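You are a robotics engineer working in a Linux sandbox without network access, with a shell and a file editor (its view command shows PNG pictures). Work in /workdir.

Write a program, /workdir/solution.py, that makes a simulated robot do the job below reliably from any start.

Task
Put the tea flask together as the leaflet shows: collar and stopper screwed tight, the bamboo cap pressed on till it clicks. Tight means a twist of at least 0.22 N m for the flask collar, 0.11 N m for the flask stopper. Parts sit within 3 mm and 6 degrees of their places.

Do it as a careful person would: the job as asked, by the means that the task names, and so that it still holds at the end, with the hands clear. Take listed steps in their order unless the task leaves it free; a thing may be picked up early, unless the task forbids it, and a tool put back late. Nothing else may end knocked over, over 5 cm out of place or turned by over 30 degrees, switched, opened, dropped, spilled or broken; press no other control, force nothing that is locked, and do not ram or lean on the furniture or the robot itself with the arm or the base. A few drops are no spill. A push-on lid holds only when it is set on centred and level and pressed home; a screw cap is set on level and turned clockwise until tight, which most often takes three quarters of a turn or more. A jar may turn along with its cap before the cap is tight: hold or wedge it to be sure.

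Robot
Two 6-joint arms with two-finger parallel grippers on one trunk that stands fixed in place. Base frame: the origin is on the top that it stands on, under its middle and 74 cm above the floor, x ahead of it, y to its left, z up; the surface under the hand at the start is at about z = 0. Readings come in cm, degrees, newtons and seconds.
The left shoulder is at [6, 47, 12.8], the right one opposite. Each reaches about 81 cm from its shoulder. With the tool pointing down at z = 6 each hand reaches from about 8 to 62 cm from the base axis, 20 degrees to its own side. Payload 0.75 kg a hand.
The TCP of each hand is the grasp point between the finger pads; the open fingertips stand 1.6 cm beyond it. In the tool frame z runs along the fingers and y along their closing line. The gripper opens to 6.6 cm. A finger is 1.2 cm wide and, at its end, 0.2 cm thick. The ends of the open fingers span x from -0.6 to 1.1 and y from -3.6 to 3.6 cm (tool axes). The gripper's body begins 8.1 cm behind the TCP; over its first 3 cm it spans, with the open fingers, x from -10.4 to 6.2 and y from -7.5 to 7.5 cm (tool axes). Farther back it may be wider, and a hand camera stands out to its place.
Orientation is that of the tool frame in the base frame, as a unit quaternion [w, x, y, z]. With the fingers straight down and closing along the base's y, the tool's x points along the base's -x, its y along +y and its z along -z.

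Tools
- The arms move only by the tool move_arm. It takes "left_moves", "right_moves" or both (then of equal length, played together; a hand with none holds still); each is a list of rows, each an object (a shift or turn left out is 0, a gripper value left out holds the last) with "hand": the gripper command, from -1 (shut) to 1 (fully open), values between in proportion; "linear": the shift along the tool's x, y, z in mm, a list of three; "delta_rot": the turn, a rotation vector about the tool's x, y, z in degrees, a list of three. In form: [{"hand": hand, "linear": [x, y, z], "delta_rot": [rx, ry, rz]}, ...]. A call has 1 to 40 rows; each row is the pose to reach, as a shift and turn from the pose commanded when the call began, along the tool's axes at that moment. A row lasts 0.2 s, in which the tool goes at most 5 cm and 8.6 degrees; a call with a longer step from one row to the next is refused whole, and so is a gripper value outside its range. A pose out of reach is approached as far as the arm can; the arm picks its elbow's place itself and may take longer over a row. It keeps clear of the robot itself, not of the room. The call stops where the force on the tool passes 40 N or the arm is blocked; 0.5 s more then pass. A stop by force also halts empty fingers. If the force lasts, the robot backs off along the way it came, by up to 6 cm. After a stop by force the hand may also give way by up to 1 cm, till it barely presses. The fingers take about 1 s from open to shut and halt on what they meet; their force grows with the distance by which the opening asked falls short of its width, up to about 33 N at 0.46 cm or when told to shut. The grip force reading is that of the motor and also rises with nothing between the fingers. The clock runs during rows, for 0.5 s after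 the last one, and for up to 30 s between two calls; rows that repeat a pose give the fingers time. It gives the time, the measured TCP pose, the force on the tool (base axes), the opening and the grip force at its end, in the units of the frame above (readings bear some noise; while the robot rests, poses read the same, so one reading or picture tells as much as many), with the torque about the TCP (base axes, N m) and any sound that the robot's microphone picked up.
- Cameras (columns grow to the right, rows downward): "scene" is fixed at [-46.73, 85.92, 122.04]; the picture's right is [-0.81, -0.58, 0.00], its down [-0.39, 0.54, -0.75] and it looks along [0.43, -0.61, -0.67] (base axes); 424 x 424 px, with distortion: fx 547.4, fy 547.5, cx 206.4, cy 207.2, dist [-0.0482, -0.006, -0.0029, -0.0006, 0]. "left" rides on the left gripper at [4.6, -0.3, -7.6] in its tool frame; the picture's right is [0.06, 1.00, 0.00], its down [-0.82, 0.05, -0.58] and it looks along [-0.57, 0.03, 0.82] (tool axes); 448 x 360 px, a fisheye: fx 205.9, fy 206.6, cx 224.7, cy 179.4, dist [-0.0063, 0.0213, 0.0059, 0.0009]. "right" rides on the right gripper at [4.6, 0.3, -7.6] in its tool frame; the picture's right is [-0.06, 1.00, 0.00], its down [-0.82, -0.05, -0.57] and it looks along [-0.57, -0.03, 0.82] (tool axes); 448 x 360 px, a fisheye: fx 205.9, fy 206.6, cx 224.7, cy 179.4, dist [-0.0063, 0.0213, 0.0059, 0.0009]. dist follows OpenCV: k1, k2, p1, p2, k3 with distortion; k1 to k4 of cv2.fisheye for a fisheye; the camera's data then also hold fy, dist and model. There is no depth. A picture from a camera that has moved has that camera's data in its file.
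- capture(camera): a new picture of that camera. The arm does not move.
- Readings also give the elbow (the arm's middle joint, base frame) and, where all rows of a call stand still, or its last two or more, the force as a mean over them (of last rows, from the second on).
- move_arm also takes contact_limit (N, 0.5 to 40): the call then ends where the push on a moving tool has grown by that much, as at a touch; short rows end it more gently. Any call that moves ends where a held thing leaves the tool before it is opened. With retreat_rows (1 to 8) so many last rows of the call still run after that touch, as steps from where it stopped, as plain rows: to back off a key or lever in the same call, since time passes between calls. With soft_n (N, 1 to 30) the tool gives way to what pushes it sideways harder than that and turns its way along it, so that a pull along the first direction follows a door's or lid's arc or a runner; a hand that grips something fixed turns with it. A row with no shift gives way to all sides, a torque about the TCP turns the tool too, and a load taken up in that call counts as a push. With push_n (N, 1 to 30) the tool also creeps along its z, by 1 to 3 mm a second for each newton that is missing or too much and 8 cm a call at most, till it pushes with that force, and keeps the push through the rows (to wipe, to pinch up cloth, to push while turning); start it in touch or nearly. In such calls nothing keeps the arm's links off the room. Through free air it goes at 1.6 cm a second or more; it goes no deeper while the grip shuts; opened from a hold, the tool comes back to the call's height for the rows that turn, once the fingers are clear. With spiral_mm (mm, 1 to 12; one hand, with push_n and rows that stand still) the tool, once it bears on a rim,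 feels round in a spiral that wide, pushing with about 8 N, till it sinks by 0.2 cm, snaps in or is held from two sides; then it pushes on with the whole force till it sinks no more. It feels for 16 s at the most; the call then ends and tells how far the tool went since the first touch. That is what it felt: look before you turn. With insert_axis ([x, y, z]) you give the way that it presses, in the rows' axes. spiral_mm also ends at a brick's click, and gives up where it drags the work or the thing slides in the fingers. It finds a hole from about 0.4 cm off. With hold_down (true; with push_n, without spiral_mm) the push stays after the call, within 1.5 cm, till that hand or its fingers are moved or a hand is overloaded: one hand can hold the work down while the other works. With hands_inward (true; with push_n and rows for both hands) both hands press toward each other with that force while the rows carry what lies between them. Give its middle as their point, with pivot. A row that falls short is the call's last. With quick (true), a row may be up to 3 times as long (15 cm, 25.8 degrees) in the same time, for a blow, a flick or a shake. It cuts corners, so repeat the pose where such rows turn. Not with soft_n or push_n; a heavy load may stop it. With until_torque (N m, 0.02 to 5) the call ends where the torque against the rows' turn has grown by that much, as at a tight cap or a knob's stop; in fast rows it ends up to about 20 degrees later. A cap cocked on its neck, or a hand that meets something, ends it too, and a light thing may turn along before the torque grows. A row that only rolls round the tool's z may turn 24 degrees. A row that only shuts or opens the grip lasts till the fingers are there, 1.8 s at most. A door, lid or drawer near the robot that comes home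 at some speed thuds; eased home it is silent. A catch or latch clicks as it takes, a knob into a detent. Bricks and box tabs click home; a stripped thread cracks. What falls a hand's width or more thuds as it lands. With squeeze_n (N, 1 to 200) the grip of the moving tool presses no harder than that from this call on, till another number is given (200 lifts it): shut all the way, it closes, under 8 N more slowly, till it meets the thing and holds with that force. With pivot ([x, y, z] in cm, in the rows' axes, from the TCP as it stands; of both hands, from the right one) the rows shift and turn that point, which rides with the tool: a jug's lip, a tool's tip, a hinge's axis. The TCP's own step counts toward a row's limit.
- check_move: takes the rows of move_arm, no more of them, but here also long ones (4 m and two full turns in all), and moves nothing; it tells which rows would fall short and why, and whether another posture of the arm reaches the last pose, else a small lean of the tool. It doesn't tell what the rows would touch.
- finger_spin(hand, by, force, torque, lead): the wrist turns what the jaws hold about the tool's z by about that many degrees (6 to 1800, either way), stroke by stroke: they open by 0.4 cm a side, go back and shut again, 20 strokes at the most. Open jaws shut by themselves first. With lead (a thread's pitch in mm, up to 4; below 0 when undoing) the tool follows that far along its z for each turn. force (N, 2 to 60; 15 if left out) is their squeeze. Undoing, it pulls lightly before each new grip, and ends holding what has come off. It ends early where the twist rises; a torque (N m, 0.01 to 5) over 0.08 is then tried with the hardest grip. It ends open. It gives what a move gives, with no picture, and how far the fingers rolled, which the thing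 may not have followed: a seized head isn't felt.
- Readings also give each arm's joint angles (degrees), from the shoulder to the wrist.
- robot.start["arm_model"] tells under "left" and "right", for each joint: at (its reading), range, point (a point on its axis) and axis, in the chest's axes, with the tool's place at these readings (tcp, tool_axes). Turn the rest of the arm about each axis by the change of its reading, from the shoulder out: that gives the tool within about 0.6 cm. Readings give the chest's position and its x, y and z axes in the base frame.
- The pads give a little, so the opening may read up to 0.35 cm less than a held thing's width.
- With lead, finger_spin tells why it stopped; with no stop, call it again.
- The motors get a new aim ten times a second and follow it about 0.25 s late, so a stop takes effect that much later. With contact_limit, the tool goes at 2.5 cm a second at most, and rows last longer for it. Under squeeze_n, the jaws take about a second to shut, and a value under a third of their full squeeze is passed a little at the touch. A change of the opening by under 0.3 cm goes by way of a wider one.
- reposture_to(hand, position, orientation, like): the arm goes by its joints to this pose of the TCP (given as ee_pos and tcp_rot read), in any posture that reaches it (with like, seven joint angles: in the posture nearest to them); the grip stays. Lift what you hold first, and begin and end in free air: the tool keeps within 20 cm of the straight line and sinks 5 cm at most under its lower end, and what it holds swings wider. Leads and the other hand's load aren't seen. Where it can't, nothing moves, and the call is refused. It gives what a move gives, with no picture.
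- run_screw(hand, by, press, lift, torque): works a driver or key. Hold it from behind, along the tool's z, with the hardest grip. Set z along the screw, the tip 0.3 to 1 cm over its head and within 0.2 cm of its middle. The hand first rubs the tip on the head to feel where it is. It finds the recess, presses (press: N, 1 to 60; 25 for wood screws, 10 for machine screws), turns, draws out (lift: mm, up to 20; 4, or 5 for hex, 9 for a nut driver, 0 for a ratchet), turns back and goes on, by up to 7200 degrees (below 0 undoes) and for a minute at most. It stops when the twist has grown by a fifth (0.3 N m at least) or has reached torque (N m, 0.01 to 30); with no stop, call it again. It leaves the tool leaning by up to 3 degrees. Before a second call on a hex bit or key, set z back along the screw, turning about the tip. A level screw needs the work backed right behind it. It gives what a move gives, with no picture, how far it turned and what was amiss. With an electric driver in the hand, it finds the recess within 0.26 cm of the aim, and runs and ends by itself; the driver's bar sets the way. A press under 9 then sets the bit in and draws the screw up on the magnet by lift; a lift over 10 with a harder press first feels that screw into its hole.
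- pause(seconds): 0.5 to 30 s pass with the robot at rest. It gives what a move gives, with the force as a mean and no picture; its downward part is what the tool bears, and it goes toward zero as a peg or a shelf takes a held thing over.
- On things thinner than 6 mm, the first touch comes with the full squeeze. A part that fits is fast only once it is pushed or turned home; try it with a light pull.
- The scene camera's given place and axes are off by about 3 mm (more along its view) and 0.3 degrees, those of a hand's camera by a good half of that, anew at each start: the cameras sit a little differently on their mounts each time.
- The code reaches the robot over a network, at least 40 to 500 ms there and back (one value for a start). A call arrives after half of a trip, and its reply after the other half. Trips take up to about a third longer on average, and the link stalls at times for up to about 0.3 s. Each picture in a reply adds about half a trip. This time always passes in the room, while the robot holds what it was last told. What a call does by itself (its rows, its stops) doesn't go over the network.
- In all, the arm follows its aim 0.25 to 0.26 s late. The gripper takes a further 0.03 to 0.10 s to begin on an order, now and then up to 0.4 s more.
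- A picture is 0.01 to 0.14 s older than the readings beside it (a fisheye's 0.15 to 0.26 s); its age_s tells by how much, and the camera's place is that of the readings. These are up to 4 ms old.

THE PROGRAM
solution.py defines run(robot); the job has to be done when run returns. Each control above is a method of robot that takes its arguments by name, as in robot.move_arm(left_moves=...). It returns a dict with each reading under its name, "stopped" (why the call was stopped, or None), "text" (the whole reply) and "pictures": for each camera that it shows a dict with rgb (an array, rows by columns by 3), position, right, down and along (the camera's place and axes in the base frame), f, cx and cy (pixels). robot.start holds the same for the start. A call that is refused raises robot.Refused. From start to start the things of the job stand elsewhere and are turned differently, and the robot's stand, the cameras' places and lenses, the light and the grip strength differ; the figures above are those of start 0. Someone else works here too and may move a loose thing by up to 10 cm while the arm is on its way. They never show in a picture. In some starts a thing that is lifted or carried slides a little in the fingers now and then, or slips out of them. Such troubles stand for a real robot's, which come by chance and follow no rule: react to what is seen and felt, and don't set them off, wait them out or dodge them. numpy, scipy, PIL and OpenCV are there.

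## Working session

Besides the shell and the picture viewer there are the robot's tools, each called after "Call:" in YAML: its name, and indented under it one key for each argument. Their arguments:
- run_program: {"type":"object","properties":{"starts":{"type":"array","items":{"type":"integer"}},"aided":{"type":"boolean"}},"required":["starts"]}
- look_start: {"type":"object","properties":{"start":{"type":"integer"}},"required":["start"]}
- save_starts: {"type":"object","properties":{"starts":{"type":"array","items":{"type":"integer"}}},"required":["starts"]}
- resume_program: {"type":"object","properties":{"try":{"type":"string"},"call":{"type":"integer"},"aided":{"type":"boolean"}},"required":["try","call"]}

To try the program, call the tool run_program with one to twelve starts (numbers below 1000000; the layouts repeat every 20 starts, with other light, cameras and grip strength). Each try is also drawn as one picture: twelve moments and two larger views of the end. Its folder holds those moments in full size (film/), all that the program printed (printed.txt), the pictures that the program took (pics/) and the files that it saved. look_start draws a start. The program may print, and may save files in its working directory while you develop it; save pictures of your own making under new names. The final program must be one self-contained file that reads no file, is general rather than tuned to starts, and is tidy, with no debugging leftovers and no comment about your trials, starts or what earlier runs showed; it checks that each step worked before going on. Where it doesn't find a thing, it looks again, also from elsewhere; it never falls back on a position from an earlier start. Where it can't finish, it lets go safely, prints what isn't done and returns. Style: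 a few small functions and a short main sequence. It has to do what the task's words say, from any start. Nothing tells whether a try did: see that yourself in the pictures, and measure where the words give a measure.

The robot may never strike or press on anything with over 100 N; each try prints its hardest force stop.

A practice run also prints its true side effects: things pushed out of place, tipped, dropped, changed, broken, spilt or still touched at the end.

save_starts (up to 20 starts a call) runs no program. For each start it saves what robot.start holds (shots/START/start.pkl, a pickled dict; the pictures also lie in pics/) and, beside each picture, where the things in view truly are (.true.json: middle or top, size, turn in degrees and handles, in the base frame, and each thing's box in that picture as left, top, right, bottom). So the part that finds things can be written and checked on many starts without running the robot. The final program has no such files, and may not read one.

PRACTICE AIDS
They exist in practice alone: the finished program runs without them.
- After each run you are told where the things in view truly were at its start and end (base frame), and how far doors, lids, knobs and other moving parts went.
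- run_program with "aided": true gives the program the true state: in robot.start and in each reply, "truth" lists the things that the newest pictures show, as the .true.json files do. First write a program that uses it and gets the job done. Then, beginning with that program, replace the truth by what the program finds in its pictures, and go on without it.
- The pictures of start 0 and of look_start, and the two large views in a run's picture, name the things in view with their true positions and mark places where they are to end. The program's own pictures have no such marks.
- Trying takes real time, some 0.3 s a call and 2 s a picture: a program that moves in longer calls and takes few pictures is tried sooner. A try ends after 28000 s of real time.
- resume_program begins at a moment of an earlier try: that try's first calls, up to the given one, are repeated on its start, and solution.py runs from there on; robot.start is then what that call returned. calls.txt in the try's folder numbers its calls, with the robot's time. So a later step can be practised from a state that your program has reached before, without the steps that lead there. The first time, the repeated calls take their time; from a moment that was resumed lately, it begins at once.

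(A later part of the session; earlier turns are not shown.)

Call:
run_program:
  starts: [536,537,538,539,540,541,542,543,544,545,546,547]

```text
start 536: the program ran to its end; ended at 554 s after 393 calls; force stops 0; side effects: none; picture: runs/058_start536/film.png
truly, at the start (base frame, cm): glass flask middle [35.7, 3.5, 6.0], turned -175.0 degrees; grip sleeve middle [26.5, -11.9, 2.8], turned 128.0 degrees; leaf basket middle [36.9, -4.3, 2.7], turned 67.0 degrees; flask collar middle [17.0, 15.7, 1.5], turned -167.0 degrees; flask stopper middle [14.5, -7.3, 1.2], turned -168.0 degrees; bamboo flask cap middle [32.6, -24.9, 1.7], turned 27.0 degrees; tea flask leaflet middle [57.9, -8.0, 13.3], turned -91.0 degrees; dark wedge middle [31.1, 36.0, 1.9], turned -100.0 degrees; long mould wall middle [40.0, 40.5, 3.6], turned -93.0 degrees; press block middle [23.0, 42.0, 3.1], turned -96.0 degrees; short mould wall middle [32.0, 45.0, 1.8], turned -10.0 degrees
truly, at the end (base frame, cm): glass flask middle [27.3, 0.6, 6.0], turned 171.0 degrees; grip sleeve middle [27.3, 0.6, 3.8], turned 135.0 degrees; leaf basket middle [27.3, 0.6, 9.5], turned 113.0 degrees; flask collar middle [27.3, 0.6, 12.2], turned -170.0 degrees; flask stopper middle [27.3, 0.6, 13.9], turned 2.0 degrees; bamboo flask cap middle [27.3, 0.6, 14.2], turned 54.0 degrees; press block middle [23.0, 42.0, 3.1], turned -96.0 degrees; dark wedge middle [31.1, 36.0, 1.9], turned -100.0 degrees; long mould wall middle [40.0, 40.5, 3.6], turned -93.0 degrees

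start 537: the program ran to its end; ended at 687 s after 449 calls; force stops 0; side effects: none; picture: runs/058_start537/film.png
truly, at the start (base frame, cm): glass flask middle [37.3, -12.5, 6.0], turned -121.0 degrees; grip sleeve middle [23.0, 1.2, 2.8], turned -143.0 degrees; leaf basket middle [38.9, 0.5, 2.7], turned 162.0 degrees; flask collar middle [30.8, 16.0, 1.5], turned 134.0 degrees; flask stopper middle [25.7, -13.2, 1.2], turned -179.0 degrees; bamboo flask cap middle [20.2, -19.6, 1.7], turned 97.0 degrees; tea flask leaflet middle [57.1, 2.3, 13.3], turned -91.0 degrees
truly, at the end (base frame, cm): glass flask middle [18.3, -2.9, 6.0], turned -94.0 degrees; grip sleeve middle [18.2, -2.8, 3.8], turned -2.0 degrees; leaf basket middle [18.2, -2.8, 9.5], turned 140.0 degrees; flask collar middle [18.3, -2.9, 12.2], turned 87.0 degrees; bamboo flask cap middle [18.3, -2.9, 14.2], turned 108.0 degrees
Mounting the sleeve: the sleeve was moved

start 538: the program ran to its end; ended at 657 s after 402 calls; force stops 0; side effects: none; picture: runs/058_start538/film.png
truly, at the start (base frame, cm): glass flask middle [30.6, -10.5, 6.0], turned -88.0 degrees; grip sleeve middle [12.3, 16.8, 2.8], turned 176.0 degrees; leaf basket middle [23.6, 10.4, 2.7], turned 47.0 degrees; flask collar middle [21.0, -3.4, 1.5], turned 82.0 degrees; flask stopper middle [16.2, -15.2, 1.2], turned -126.0 degrees; bamboo flask cap middle [21.6, 29.5, 1.7], turned 93.0 degrees; tea flask leaflet middle [50.8, -4.8, 13.3], turned -79.0 degrees; dark wedge middle [26.2, 41.0, 1.9], turned -100.0 degrees
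truly, at the end (base frame, cm): glass flask middle [28.9, 0.8, 6.0], turned -82.0 degrees; grip sleeve middle [28.8, 0.8, 3.8], turned -172.0 degrees; leaf basket middle [28.9, 0.9, 9.5], turned 56.0 degrees; flask collar middle [28.9, 0.8, 12.2], turned 126.0 degrees; bamboo flask cap middle [28.9, 0.8, 14.2], turned 80.0 degrees; dark wedge middle [26.2, 41.0, 1.9], turned -100.0 degrees; press block middle [18.0, 47.0, 3.1], turned -96.0 degrees; short mould wall middle [27.0, 50.0, 1.8], turned -10.0 degrees; long mould wall middle [35.0, 45.5, 3.6], turned -93.0 degrees

start 539: the program ran to its end; ended at 601 s after 413 calls; force stops 0; side effects: none; picture: runs/058_start539/film.png
truly, at the start (base frame, cm): glass flask middle [36.2, -0.5, 6.0], turned 79.0 degrees; grip sleeve middle [34.4, 16.1, 2.8], turned -72.0 degrees; leaf basket middle [10.9, 11.5, 2.7], turned 167.0 degrees; flask collar middle [33.8, 27.2, 1.5], turned -125.0 degrees; flask stopper middle [13.0, -21.1, 1.2], turned -116.0 degrees; bamboo flask cap middle [25.5, -11.9, 1.7], turned 167.0 degrees; tea flask leaflet middle [54.7, -1.6, 13.3], turned -87.0 degrees; dark wedge middle [31.1, 46.0, 1.9], turned -100.0 degrees; long mould wall middle [40.0, 50.5, 3.6], turned -93.0 degrees
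truly, at the end (base frame, cm): glass flask middle [25.4, -0.3, 6.0], turned 84.0 degrees; grip sleeve middle [25.4, -0.3, 3.8], turned -96.0 degrees; leaf basket middle [25.3, -0.3, 9.5], turned 175.0 degrees; flask collar middle [25.4, -0.3, 12.2], turned -170.0 degrees; bamboo flask cap middle [25.4, -0.3, 14.2], turned -9.0 degrees

start 540: the program ran to its end; ended at 701 s after 462 calls; force stops 0; side effects: none; picture: runs/058_start540/film.png
truly, at the start (base frame, cm): glass flask middle [21.0, 9.6, 6.0], turned 135.0 degrees; grip sleeve middle [17.0, -2.8, 2.8], turned 36.0 degrees; leaf basket middle [27.7, -7.0, 2.7], turned 118.0 degrees; flask collar middle [38.7, 8.4, 1.5], turned -30.0 degrees; flask stopper middle [32.6, -18.0, 1.2], turned 54.0 degrees; bamboo flask cap middle [14.5, -17.3, 1.7], turned -179.0 degrees; tea flask leaflet middle [48.2, -22.8, 13.3], turned -94.0 degrees; dark wedge middle [31.1, 26.0, 1.9], turned -100.0 degrees; long mould wall middle [40.0, 30.5, 3.6], turned -93.0 degrees; press block middle [23.0, 32.0, 3.1], turned -96.0 degrees; short mould wall middle [32.0, 35.0, 1.8], turned -10.0 degrees
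truly, at the end (base frame, cm): glass flask middle [24.2, 1.2, 6.0], turned 129.0 degrees; grip sleeve middle [24.2, 1.2, 3.8], turned -146.0 degrees; leaf basket middle [24.2, 1.1, 9.5], turned -157.0 degrees; flask collar middle [24.2, 1.2, 12.2], turned -52.0 degrees; flask stopper middle [24.2, 1.2, 13.9], turned -105.0 degrees; bamboo flask cap middle [24.2, 1.2, 14.2], turned 175.0 degrees; press block middle [23.0, 32.0, 3.1], turned -96.0 degrees; dark wedge middle [31.1, 26.0, 1.9], turned -100.0 degrees; short mould wall middle [32.0, 35.0, 1.8], turned -10.0 degrees; long mould wall middle [40.0, 30.5, 3.6], turned -93.0 degrees; tea flask leaflet middle [48.2, -22.8, 13.3], turned -94.0 degrees; iron mould bed middle [31.0, 51.0, 1.9], turned -90.0 degrees
Mounting the collar: the collar is not where it was
Mounting the cap: the cap left the fingers

start 541: the program ran to its end; ended at 673 s after 439 calls; force stops 0; side effects: none; picture: runs/058_start541/film.png
truly, at the start (base frame, cm): glass flask middle [19.3, -14.1, 6.0], turned -177.0 degrees; grip sleeve middle [24.1, -4.1, 2.8], turned 118.0 degrees; leaf basket middle [31.7, -27.6, 2.7], turned 70.0 degrees; flask collar middle [13.1, 16.9, 1.5], turned -177.0 degrees; flask stopper middle [15.5, -6.0, 1.2], turned 22.0 degrees; bamboo flask cap middle [33.3, 13.1, 1.7], turned 157.0 degrees; long mould wall middle [40.0, 50.5, 3.6], turned -93.0 degrees; dark wedge middle [31.1, 46.0, 1.9], turned -100.0 degrees; short mould wall middle [32.0, 55.0, 1.8], turned -10.0 degrees; press block middle [23.0, 52.0, 3.1], turned -96.0 degrees; brick mould leaflet middle [59.3, 71.0, 13.3], turned -90.0 degrees; iron mould bed middle [31.0, 71.0, 1.9], turned -90.0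 degrees; steel lock bar middle [42.5, 73.0, 0.5], turned -2.0 degrees; tea flask leaflet middle [55.8, -8.2, 13.3], turned -93.0 degrees
truly, at the end (base frame, cm): glass flask middle [19.3, 3.1, 6.0], turned -169.0 degrees; grip sleeve middle [19.3, 3.2, 3.8], turned -153.0 degrees; flask collar middle [19.3, 3.1, 12.2], turned 179.0 degrees; bamboo flask cap middle [19.3, 3.1, 14.3], turned 136.0 degrees; dark wedge middle [31.1, 46.0, 1.9], turned -100.0 degrees; press block middle [23.0, 52.0, 3.1], turned -96.0 degrees; short mould wall middle [32.0, 55.0, 1.8], turned -10.0 degrees; long mould wall middle [40.0, 50.5, 3.6], turned -93.0 degrees
Mounting the basket: the basket was moved

start 542: the program ran to its end; ended at 575 s after 389 calls; force stops 0; side effects: none; picture: runs/058_start542/film.png
truly, at the start (base frame, cm): glass flask middle [23.8, 8.4, 6.0], turned 57.0 degrees; grip sleeve middle [7.0, 15.4, 2.8], turned 31.0 degrees; leaf basket middle [35.6, -3.9, 2.7], turned -148.0 degrees; flask collar middle [40.0, 22.9, 1.5], turned -157.0 degrees; flask stopper middle [23.1, -17.0, 1.2], turned -137.0 degrees; bamboo flask cap middle [26.2, -4.1, 1.7], turned 166.0 degrees; tea flask leaflet middle [56.0, -6.1, 13.3], turned -94.0 degrees; dark wedge middle [31.1, 46.0, 1.9], turned -100.0 degrees; long mould wall middle [40.0, 50.5, 3.6], turned -93.0 degrees
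truly, at the end (base frame, cm): glass flask middle [18.5, 3.0, 6.0], turned 46.0 degrees; grip sleeve middle [18.4, 3.0, 3.8], turned 91.0 degrees; leaf basket middle [18.5, 2.9, 9.5], turned -135.0 degrees; flask collar middle [18.5, 3.0, 12.2], turned 154.0 degrees; bamboo flask cap middle [18.5, 3.0, 14.2], turned 42.0 degrees; long mould wall middle [40.0, 50.5, 3.6], turned -93.0 degrees

start 543: the program ran to its end; ended at 648 s after 426 calls; force stops 0; side effects: none; picture: runs/058_start543/film.png
truly, at the start (base frame, cm): glass flask middle [28.4, -5.4, 6.0], turned 42.0 degrees; grip sleeve middle [36.8, 26.7, 2.8], turned -46.0 degrees; leaf basket middle [29.2, -26.5, 2.7], turned -71.0 degrees; flask collar middle [20.6, 11.2, 1.5], turned -91.0 degrees; flask stopper middle [38.0, -3.6, 1.2], turned 161.0 degrees; bamboo flask cap middle [24.0, 20.7, 1.7], turned -14.0 degrees; tea flask leaflet middle [52.1, -6.8, 13.3], turned -89.0 degrees
truly, at the end (base frame, cm): glass flask middle [26.3, -0.4, 6.0], turned 46.0 degrees; grip sleeve middle [26.3, -0.3, 3.8], turned -77.0 degrees; leaf basket middle [26.3, -0.4, 9.5], turned -49.0 degrees; flask collar middle [26.3, -0.4, 12.2], turned -99.0 degrees; bamboo flask cap middle [26.3, -0.4, 14.2], turned -25.0 degrees; dark wedge middle [31.1, 46.0, 1.9], turned -100.0 degrees; press block middle [23.0, 52.0, 3.1], turned -96.0 degrees; short mould wall middle [32.0, 55.0, 1.8], turned -10.0 degrees; long mould wall middle [40.0, 50.5, 3.6], turned -93.0 degrees
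Mounting the sleeve: the sleeve was moved

start 544: the program ran to its end; ended at 589 s after 390 calls; force stops 0; side effects: none; picture: runs/058_start544/film.png
truly, at the start (base frame, cm): glass flask middle [16.7, 16.6, 6.0], turned -119.0 degrees; grip sleeve middle [22.7, 6.8, 2.8], turned -92.0 degrees; leaf basket middle [31.6, -6.9, 2.7], turned 133.0 degrees; flask collar middle [41.5, 26.2, 1.5], turned 175.0 degrees; flask stopper middle [31.6, 4.9, 1.2], turned -98.0 degrees; bamboo flask cap middle [21.0, -8.9, 1.7], turned -104.0 degrees; dark wedge middle [31.2, 46.0, 1.9], turned -100.0 degrees; long mould wall middle [40.0, 50.5, 3.6], turned -93.0 degrees; press block middle [23.0, 52.0, 3.1], turned -96.0 degrees; short mould wall middle [32.0, 55.0, 1.8], turned -10.0 degrees
truly, at the end (base frame, cm): glass flask middle [16.9, -0.2, 6.0], turned -128.0 degrees; grip sleeve middle [17.0, -0.2, 3.8], turned 89.0 degrees; leaf basket middle [16.9, -0.3, 9.5], turned 153.0 degrees; flask collar middle [16.9, -0.2, 12.2], turned 117.0 degrees; flask stopper middle [16.9, -0.2, 13.9], turned 144.0 degrees; bamboo flask cap middle [16.9, -0.2, 14.2], turned 160.0 degrees; dark wedge middle [31.2, 46.0, 1.9], turned -100.0 degrees; press block middle [23.0, 52.0, 3.1], turned -96.0 degrees; short mould wall middle [32.0, 55.0, 1.8], turned -10.0 degrees; long mould wall middle [40.0, 50.5, 3.6], turned -93.0 degrees

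start 545: the program ran to its end; ended at 620 s after 409 calls; force stops 0; side effects: none; picture: runs/058_start545/film.png
truly, at the start (base frame, cm): glass flask middle [11.3, -10.9, 6.0], turned 118.0 degrees; grip sleeve middle [4.0, 13.5, 2.8], turned 136.0 degrees; leaf basket middle [16.6, 22.5, 2.7], turned 48.0 degrees; flask collar middle [22.1, 16.1, 1.5], turned -125.0 degrees; flask stopper middle [31.4, 17.9, 1.2], turned 148.0 degrees; bamboo flask cap middle [14.3, 9.8, 1.7], turned 173.0 degrees; tea flask leaflet middle [42.5, -3.1, 13.3], turned -126.0 degrees; dark wedge middle [54.5, 45.8, 1.9], turned -145.0 degrees; long mould wall middle [64.0, 42.8, 3.6], turned -138.0 degrees
truly, at the end (base frame, cm): glass flask middle [18.1, -3.0, 6.0], turned 113.0 degrees; grip sleeve middle [18.1, -3.0, 3.8], turned 158.0 degrees; leaf basket middle [18.1, -3.0, 9.5], turned 37.0 degrees; flask collar middle [18.1, -3.0, 12.2], turned -114.0 degrees; bamboo flask cap middle [18.1, -3.0, 14.2], turned 175.0 degrees; tea flask leaflet middle [42.5, -3.1, 13.3], turned -126.0 degrees

start 546: the program ran to its end; ended at 623 s after 426 calls; force stops 0; side effects: none; picture: runs/058_start546/film.png
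truly, at the start (base frame, cm): glass flask middle [22.8, -16.7, 6.0], turned 66.0 degrees; grip sleeve middle [14.0, 15.1, 2.8], turned 157.0 degrees; leaf basket middle [19.3, -3.0, 2.7], turned -27.0 degrees; flask collar middle [31.6, 15.4, 1.5], turned -92.0 degrees; flask stopper middle [34.3, -6.9, 1.2], turned -105.0 degrees; bamboo flask cap middle [26.7, 5.6, 1.7], turned -131.0 degrees; long mould wall middle [35.0, 55.5, 3.6], turned -93.0 degrees; dark wedge middle [26.2, 51.0, 1.9], turned -100.0 degrees; short mould wall middle [27.0, 60.0, 1.8], turned -10.0 degrees; press block middle [18.0, 57.0, 3.1], turned -96.0 degrees; iron mould bed middle [26.0, 76.0, 1.9], turned -90.0 degrees; brick mould leaflet middle [54.4, 76.0, 13.3], turned -90.0 degrees; steel lock bar middle [37.5, 78.0, 0.5], turned -2.0 degrees
truly, at the end (base frame, cm): glass flask middle [17.4, 1.0, 6.0], turned 94.0 degrees; grip sleeve middle [17.4, 1.0, 3.8], turned 76.0 degrees; leaf basket middle [17.4, 0.9, 9.5], turned 50.0 degrees; flask collar middle [17.4, 1.0, 12.2], turned -128.0 degrees; bamboo flask cap middle [17.4, 1.0, 14.2], turned -31.0 degrees; dark wedge middle [26.2, 51.0, 1.9], turned -100.0 degrees; press block middle [18.0, 57.0, 3.1], turned -96.0 degrees; long mould wall middle [35.0, 55.5, 3.6], turned -93.0 degrees; short mould wall middle [27.0, 60.0, 1.8], turned -10.0 degrees

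start 547: the program ran to its end; ended at 630 s after 391 calls; force stops 0; side effects: none; picture: runs/058_start547/film.png
truly, at the start (base frame, cm): glass flask middle [19.1, -29.6, 6.0], turned 26.0 degrees; grip sleeve middle [23.3, 19.8, 2.8], turned -64.0 degrees; leaf basket middle [33.0, -18.4, 2.7], turned 16.0 degrees; flask collar middle [37.7, 26.2, 1.5], turned -121.0 degrees; flask stopper middle [32.2, -8.9, 1.2], turned 18.0 degrees; bamboo flask cap middle [30.6, 8.9, 1.7], turned -143.0 degrees; long mould wall middle [40.0, 50.5, 3.6], turned -93.0 degrees; dark wedge middle [31.1, 46.0, 1.9], turned -100.0 degrees; short mould wall middle [32.0, 55.0, 1.8], turned -10.0 degrees; press block middle [23.0, 52.0, 3.1], turned -96.0 degrees; brick mould leaflet middle [59.3, 71.0, 13.3], turned -90.0 degrees; iron mould bed middle [31.0, 71.0, 1.9], turned -90.0 degrees; steel lock bar middle [42.5, 73.0, 0.5], turned -2.0 degrees
truly, at the end (base frame, cm): glass flask middle [18.8, -2.7, 6.0], turned 45.0 degrees; grip sleeve middle [18.7, -2.7, 3.8], turned -83.0 degrees; leaf basket middle [18.7, -2.8, 9.5], turned 38.0 degrees; flask collar middle [18.8, -2.7, 12.2], turned -172.0 degrees; bamboo flask cap middle [18.8, -2.8, 14.3], turned -160.0 degrees; dark wedge middle [31.1, 46.0, 1.9], turned -100.0 degrees; press block middle [23.0, 52.0, 3.1], turned -96.0 degrees; short mould wall middle [32.0, 55.0, 1.8], turned -10.0 degrees; long mould wall middle [40.0, 50.5, 3.6], turned -93.0 degrees
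```

```bash
cd /workdir && for d in runs/058_*; do cmp -s solution.py $d/solution.py && echo -n "same " || echo -n "DIFF "; done; echo; cat runs/058_*/printed.txt; python - <<'E'
import glob,cv2,numpy as np
T=[]
for d in sorted(glob.glob('runs/058_*')):
    im=cv2.imread(sorted(glob.glob(d+'/film/*'))[-1]); im=cv2.resize(im,(400,400)); cv2.putText(im,d[-3:],(5,25),0,.8,(0,0,255),2); T.append(im)
cv2.imwrite('dev/ends058.png',np.vstack([np.hstack(T[i:i+4]) for i in range(0,12,4)]))
E
```

```text
same same same same same same same same same same same same 
Mounting the sleeve: the sleeve was moved
Mounting the collar: the collar is not where it was
Mounting the cap: the cap left the fingers
Mounting the basket: the basket was moved
Mounting the sleeve: the sleeve was moved
```

View /workdir/dev/ends058.png

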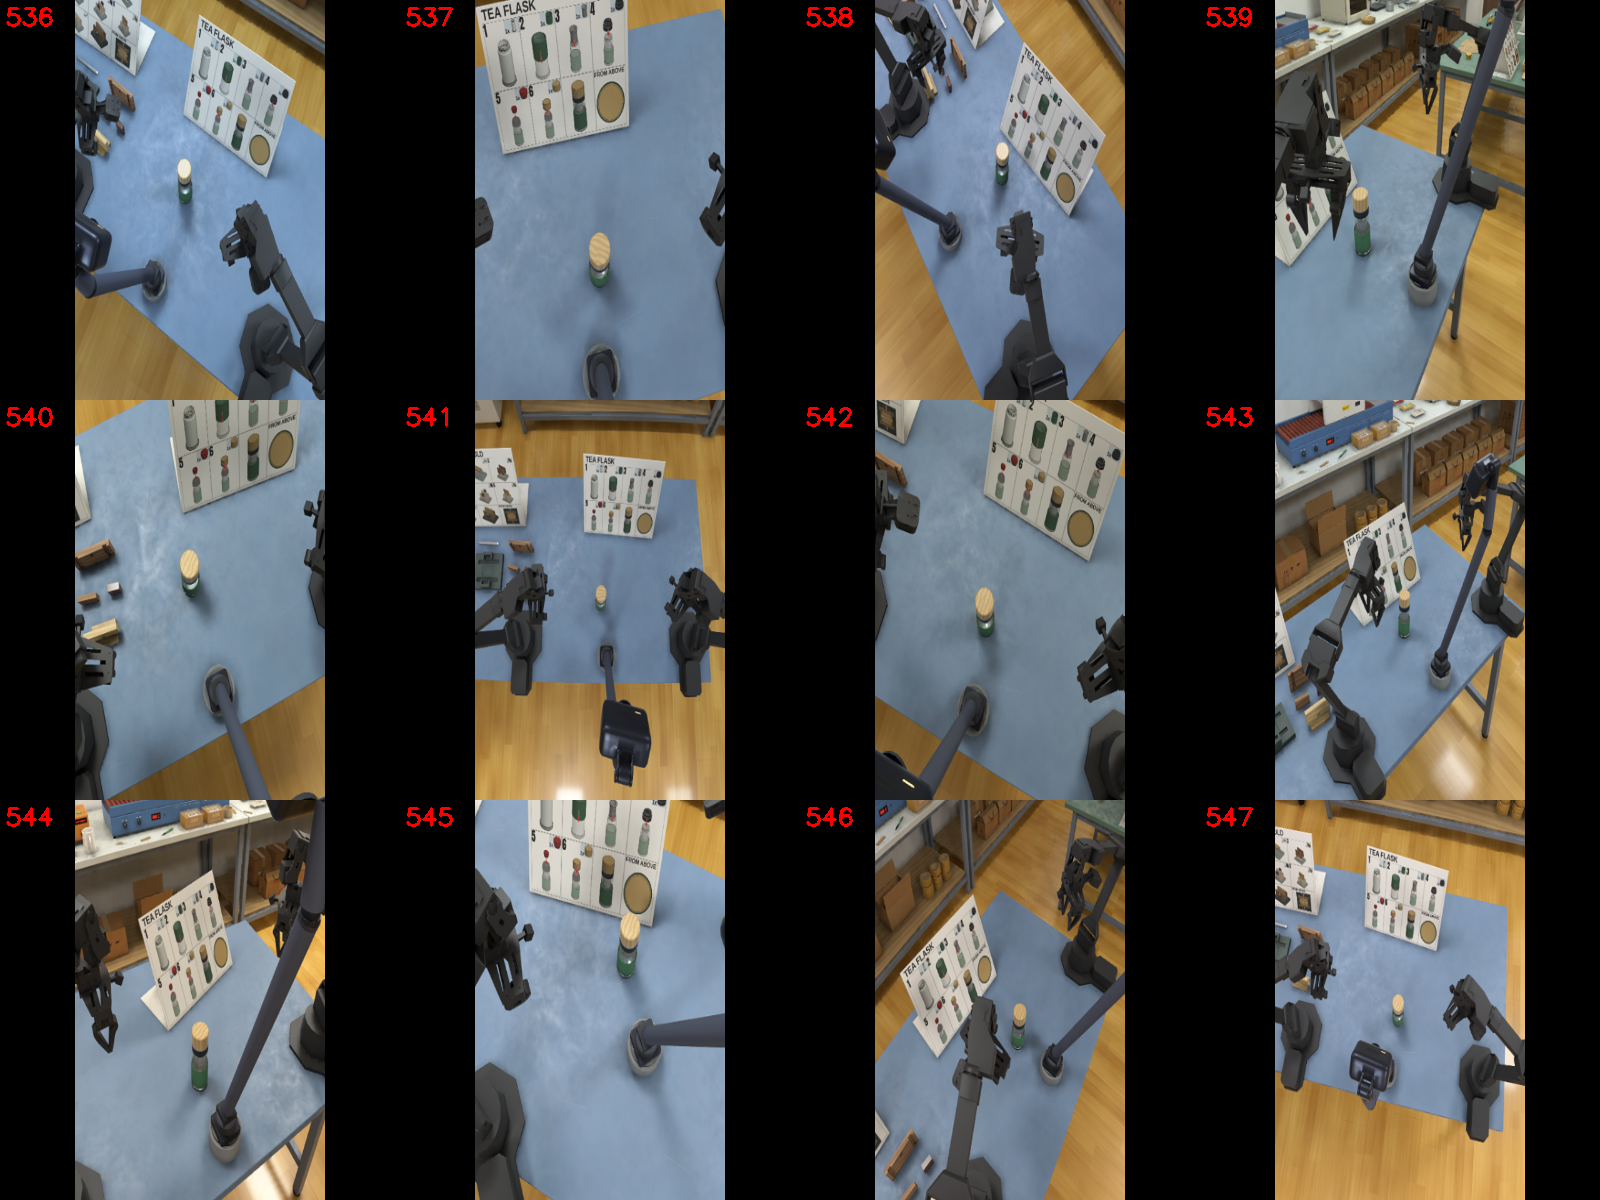

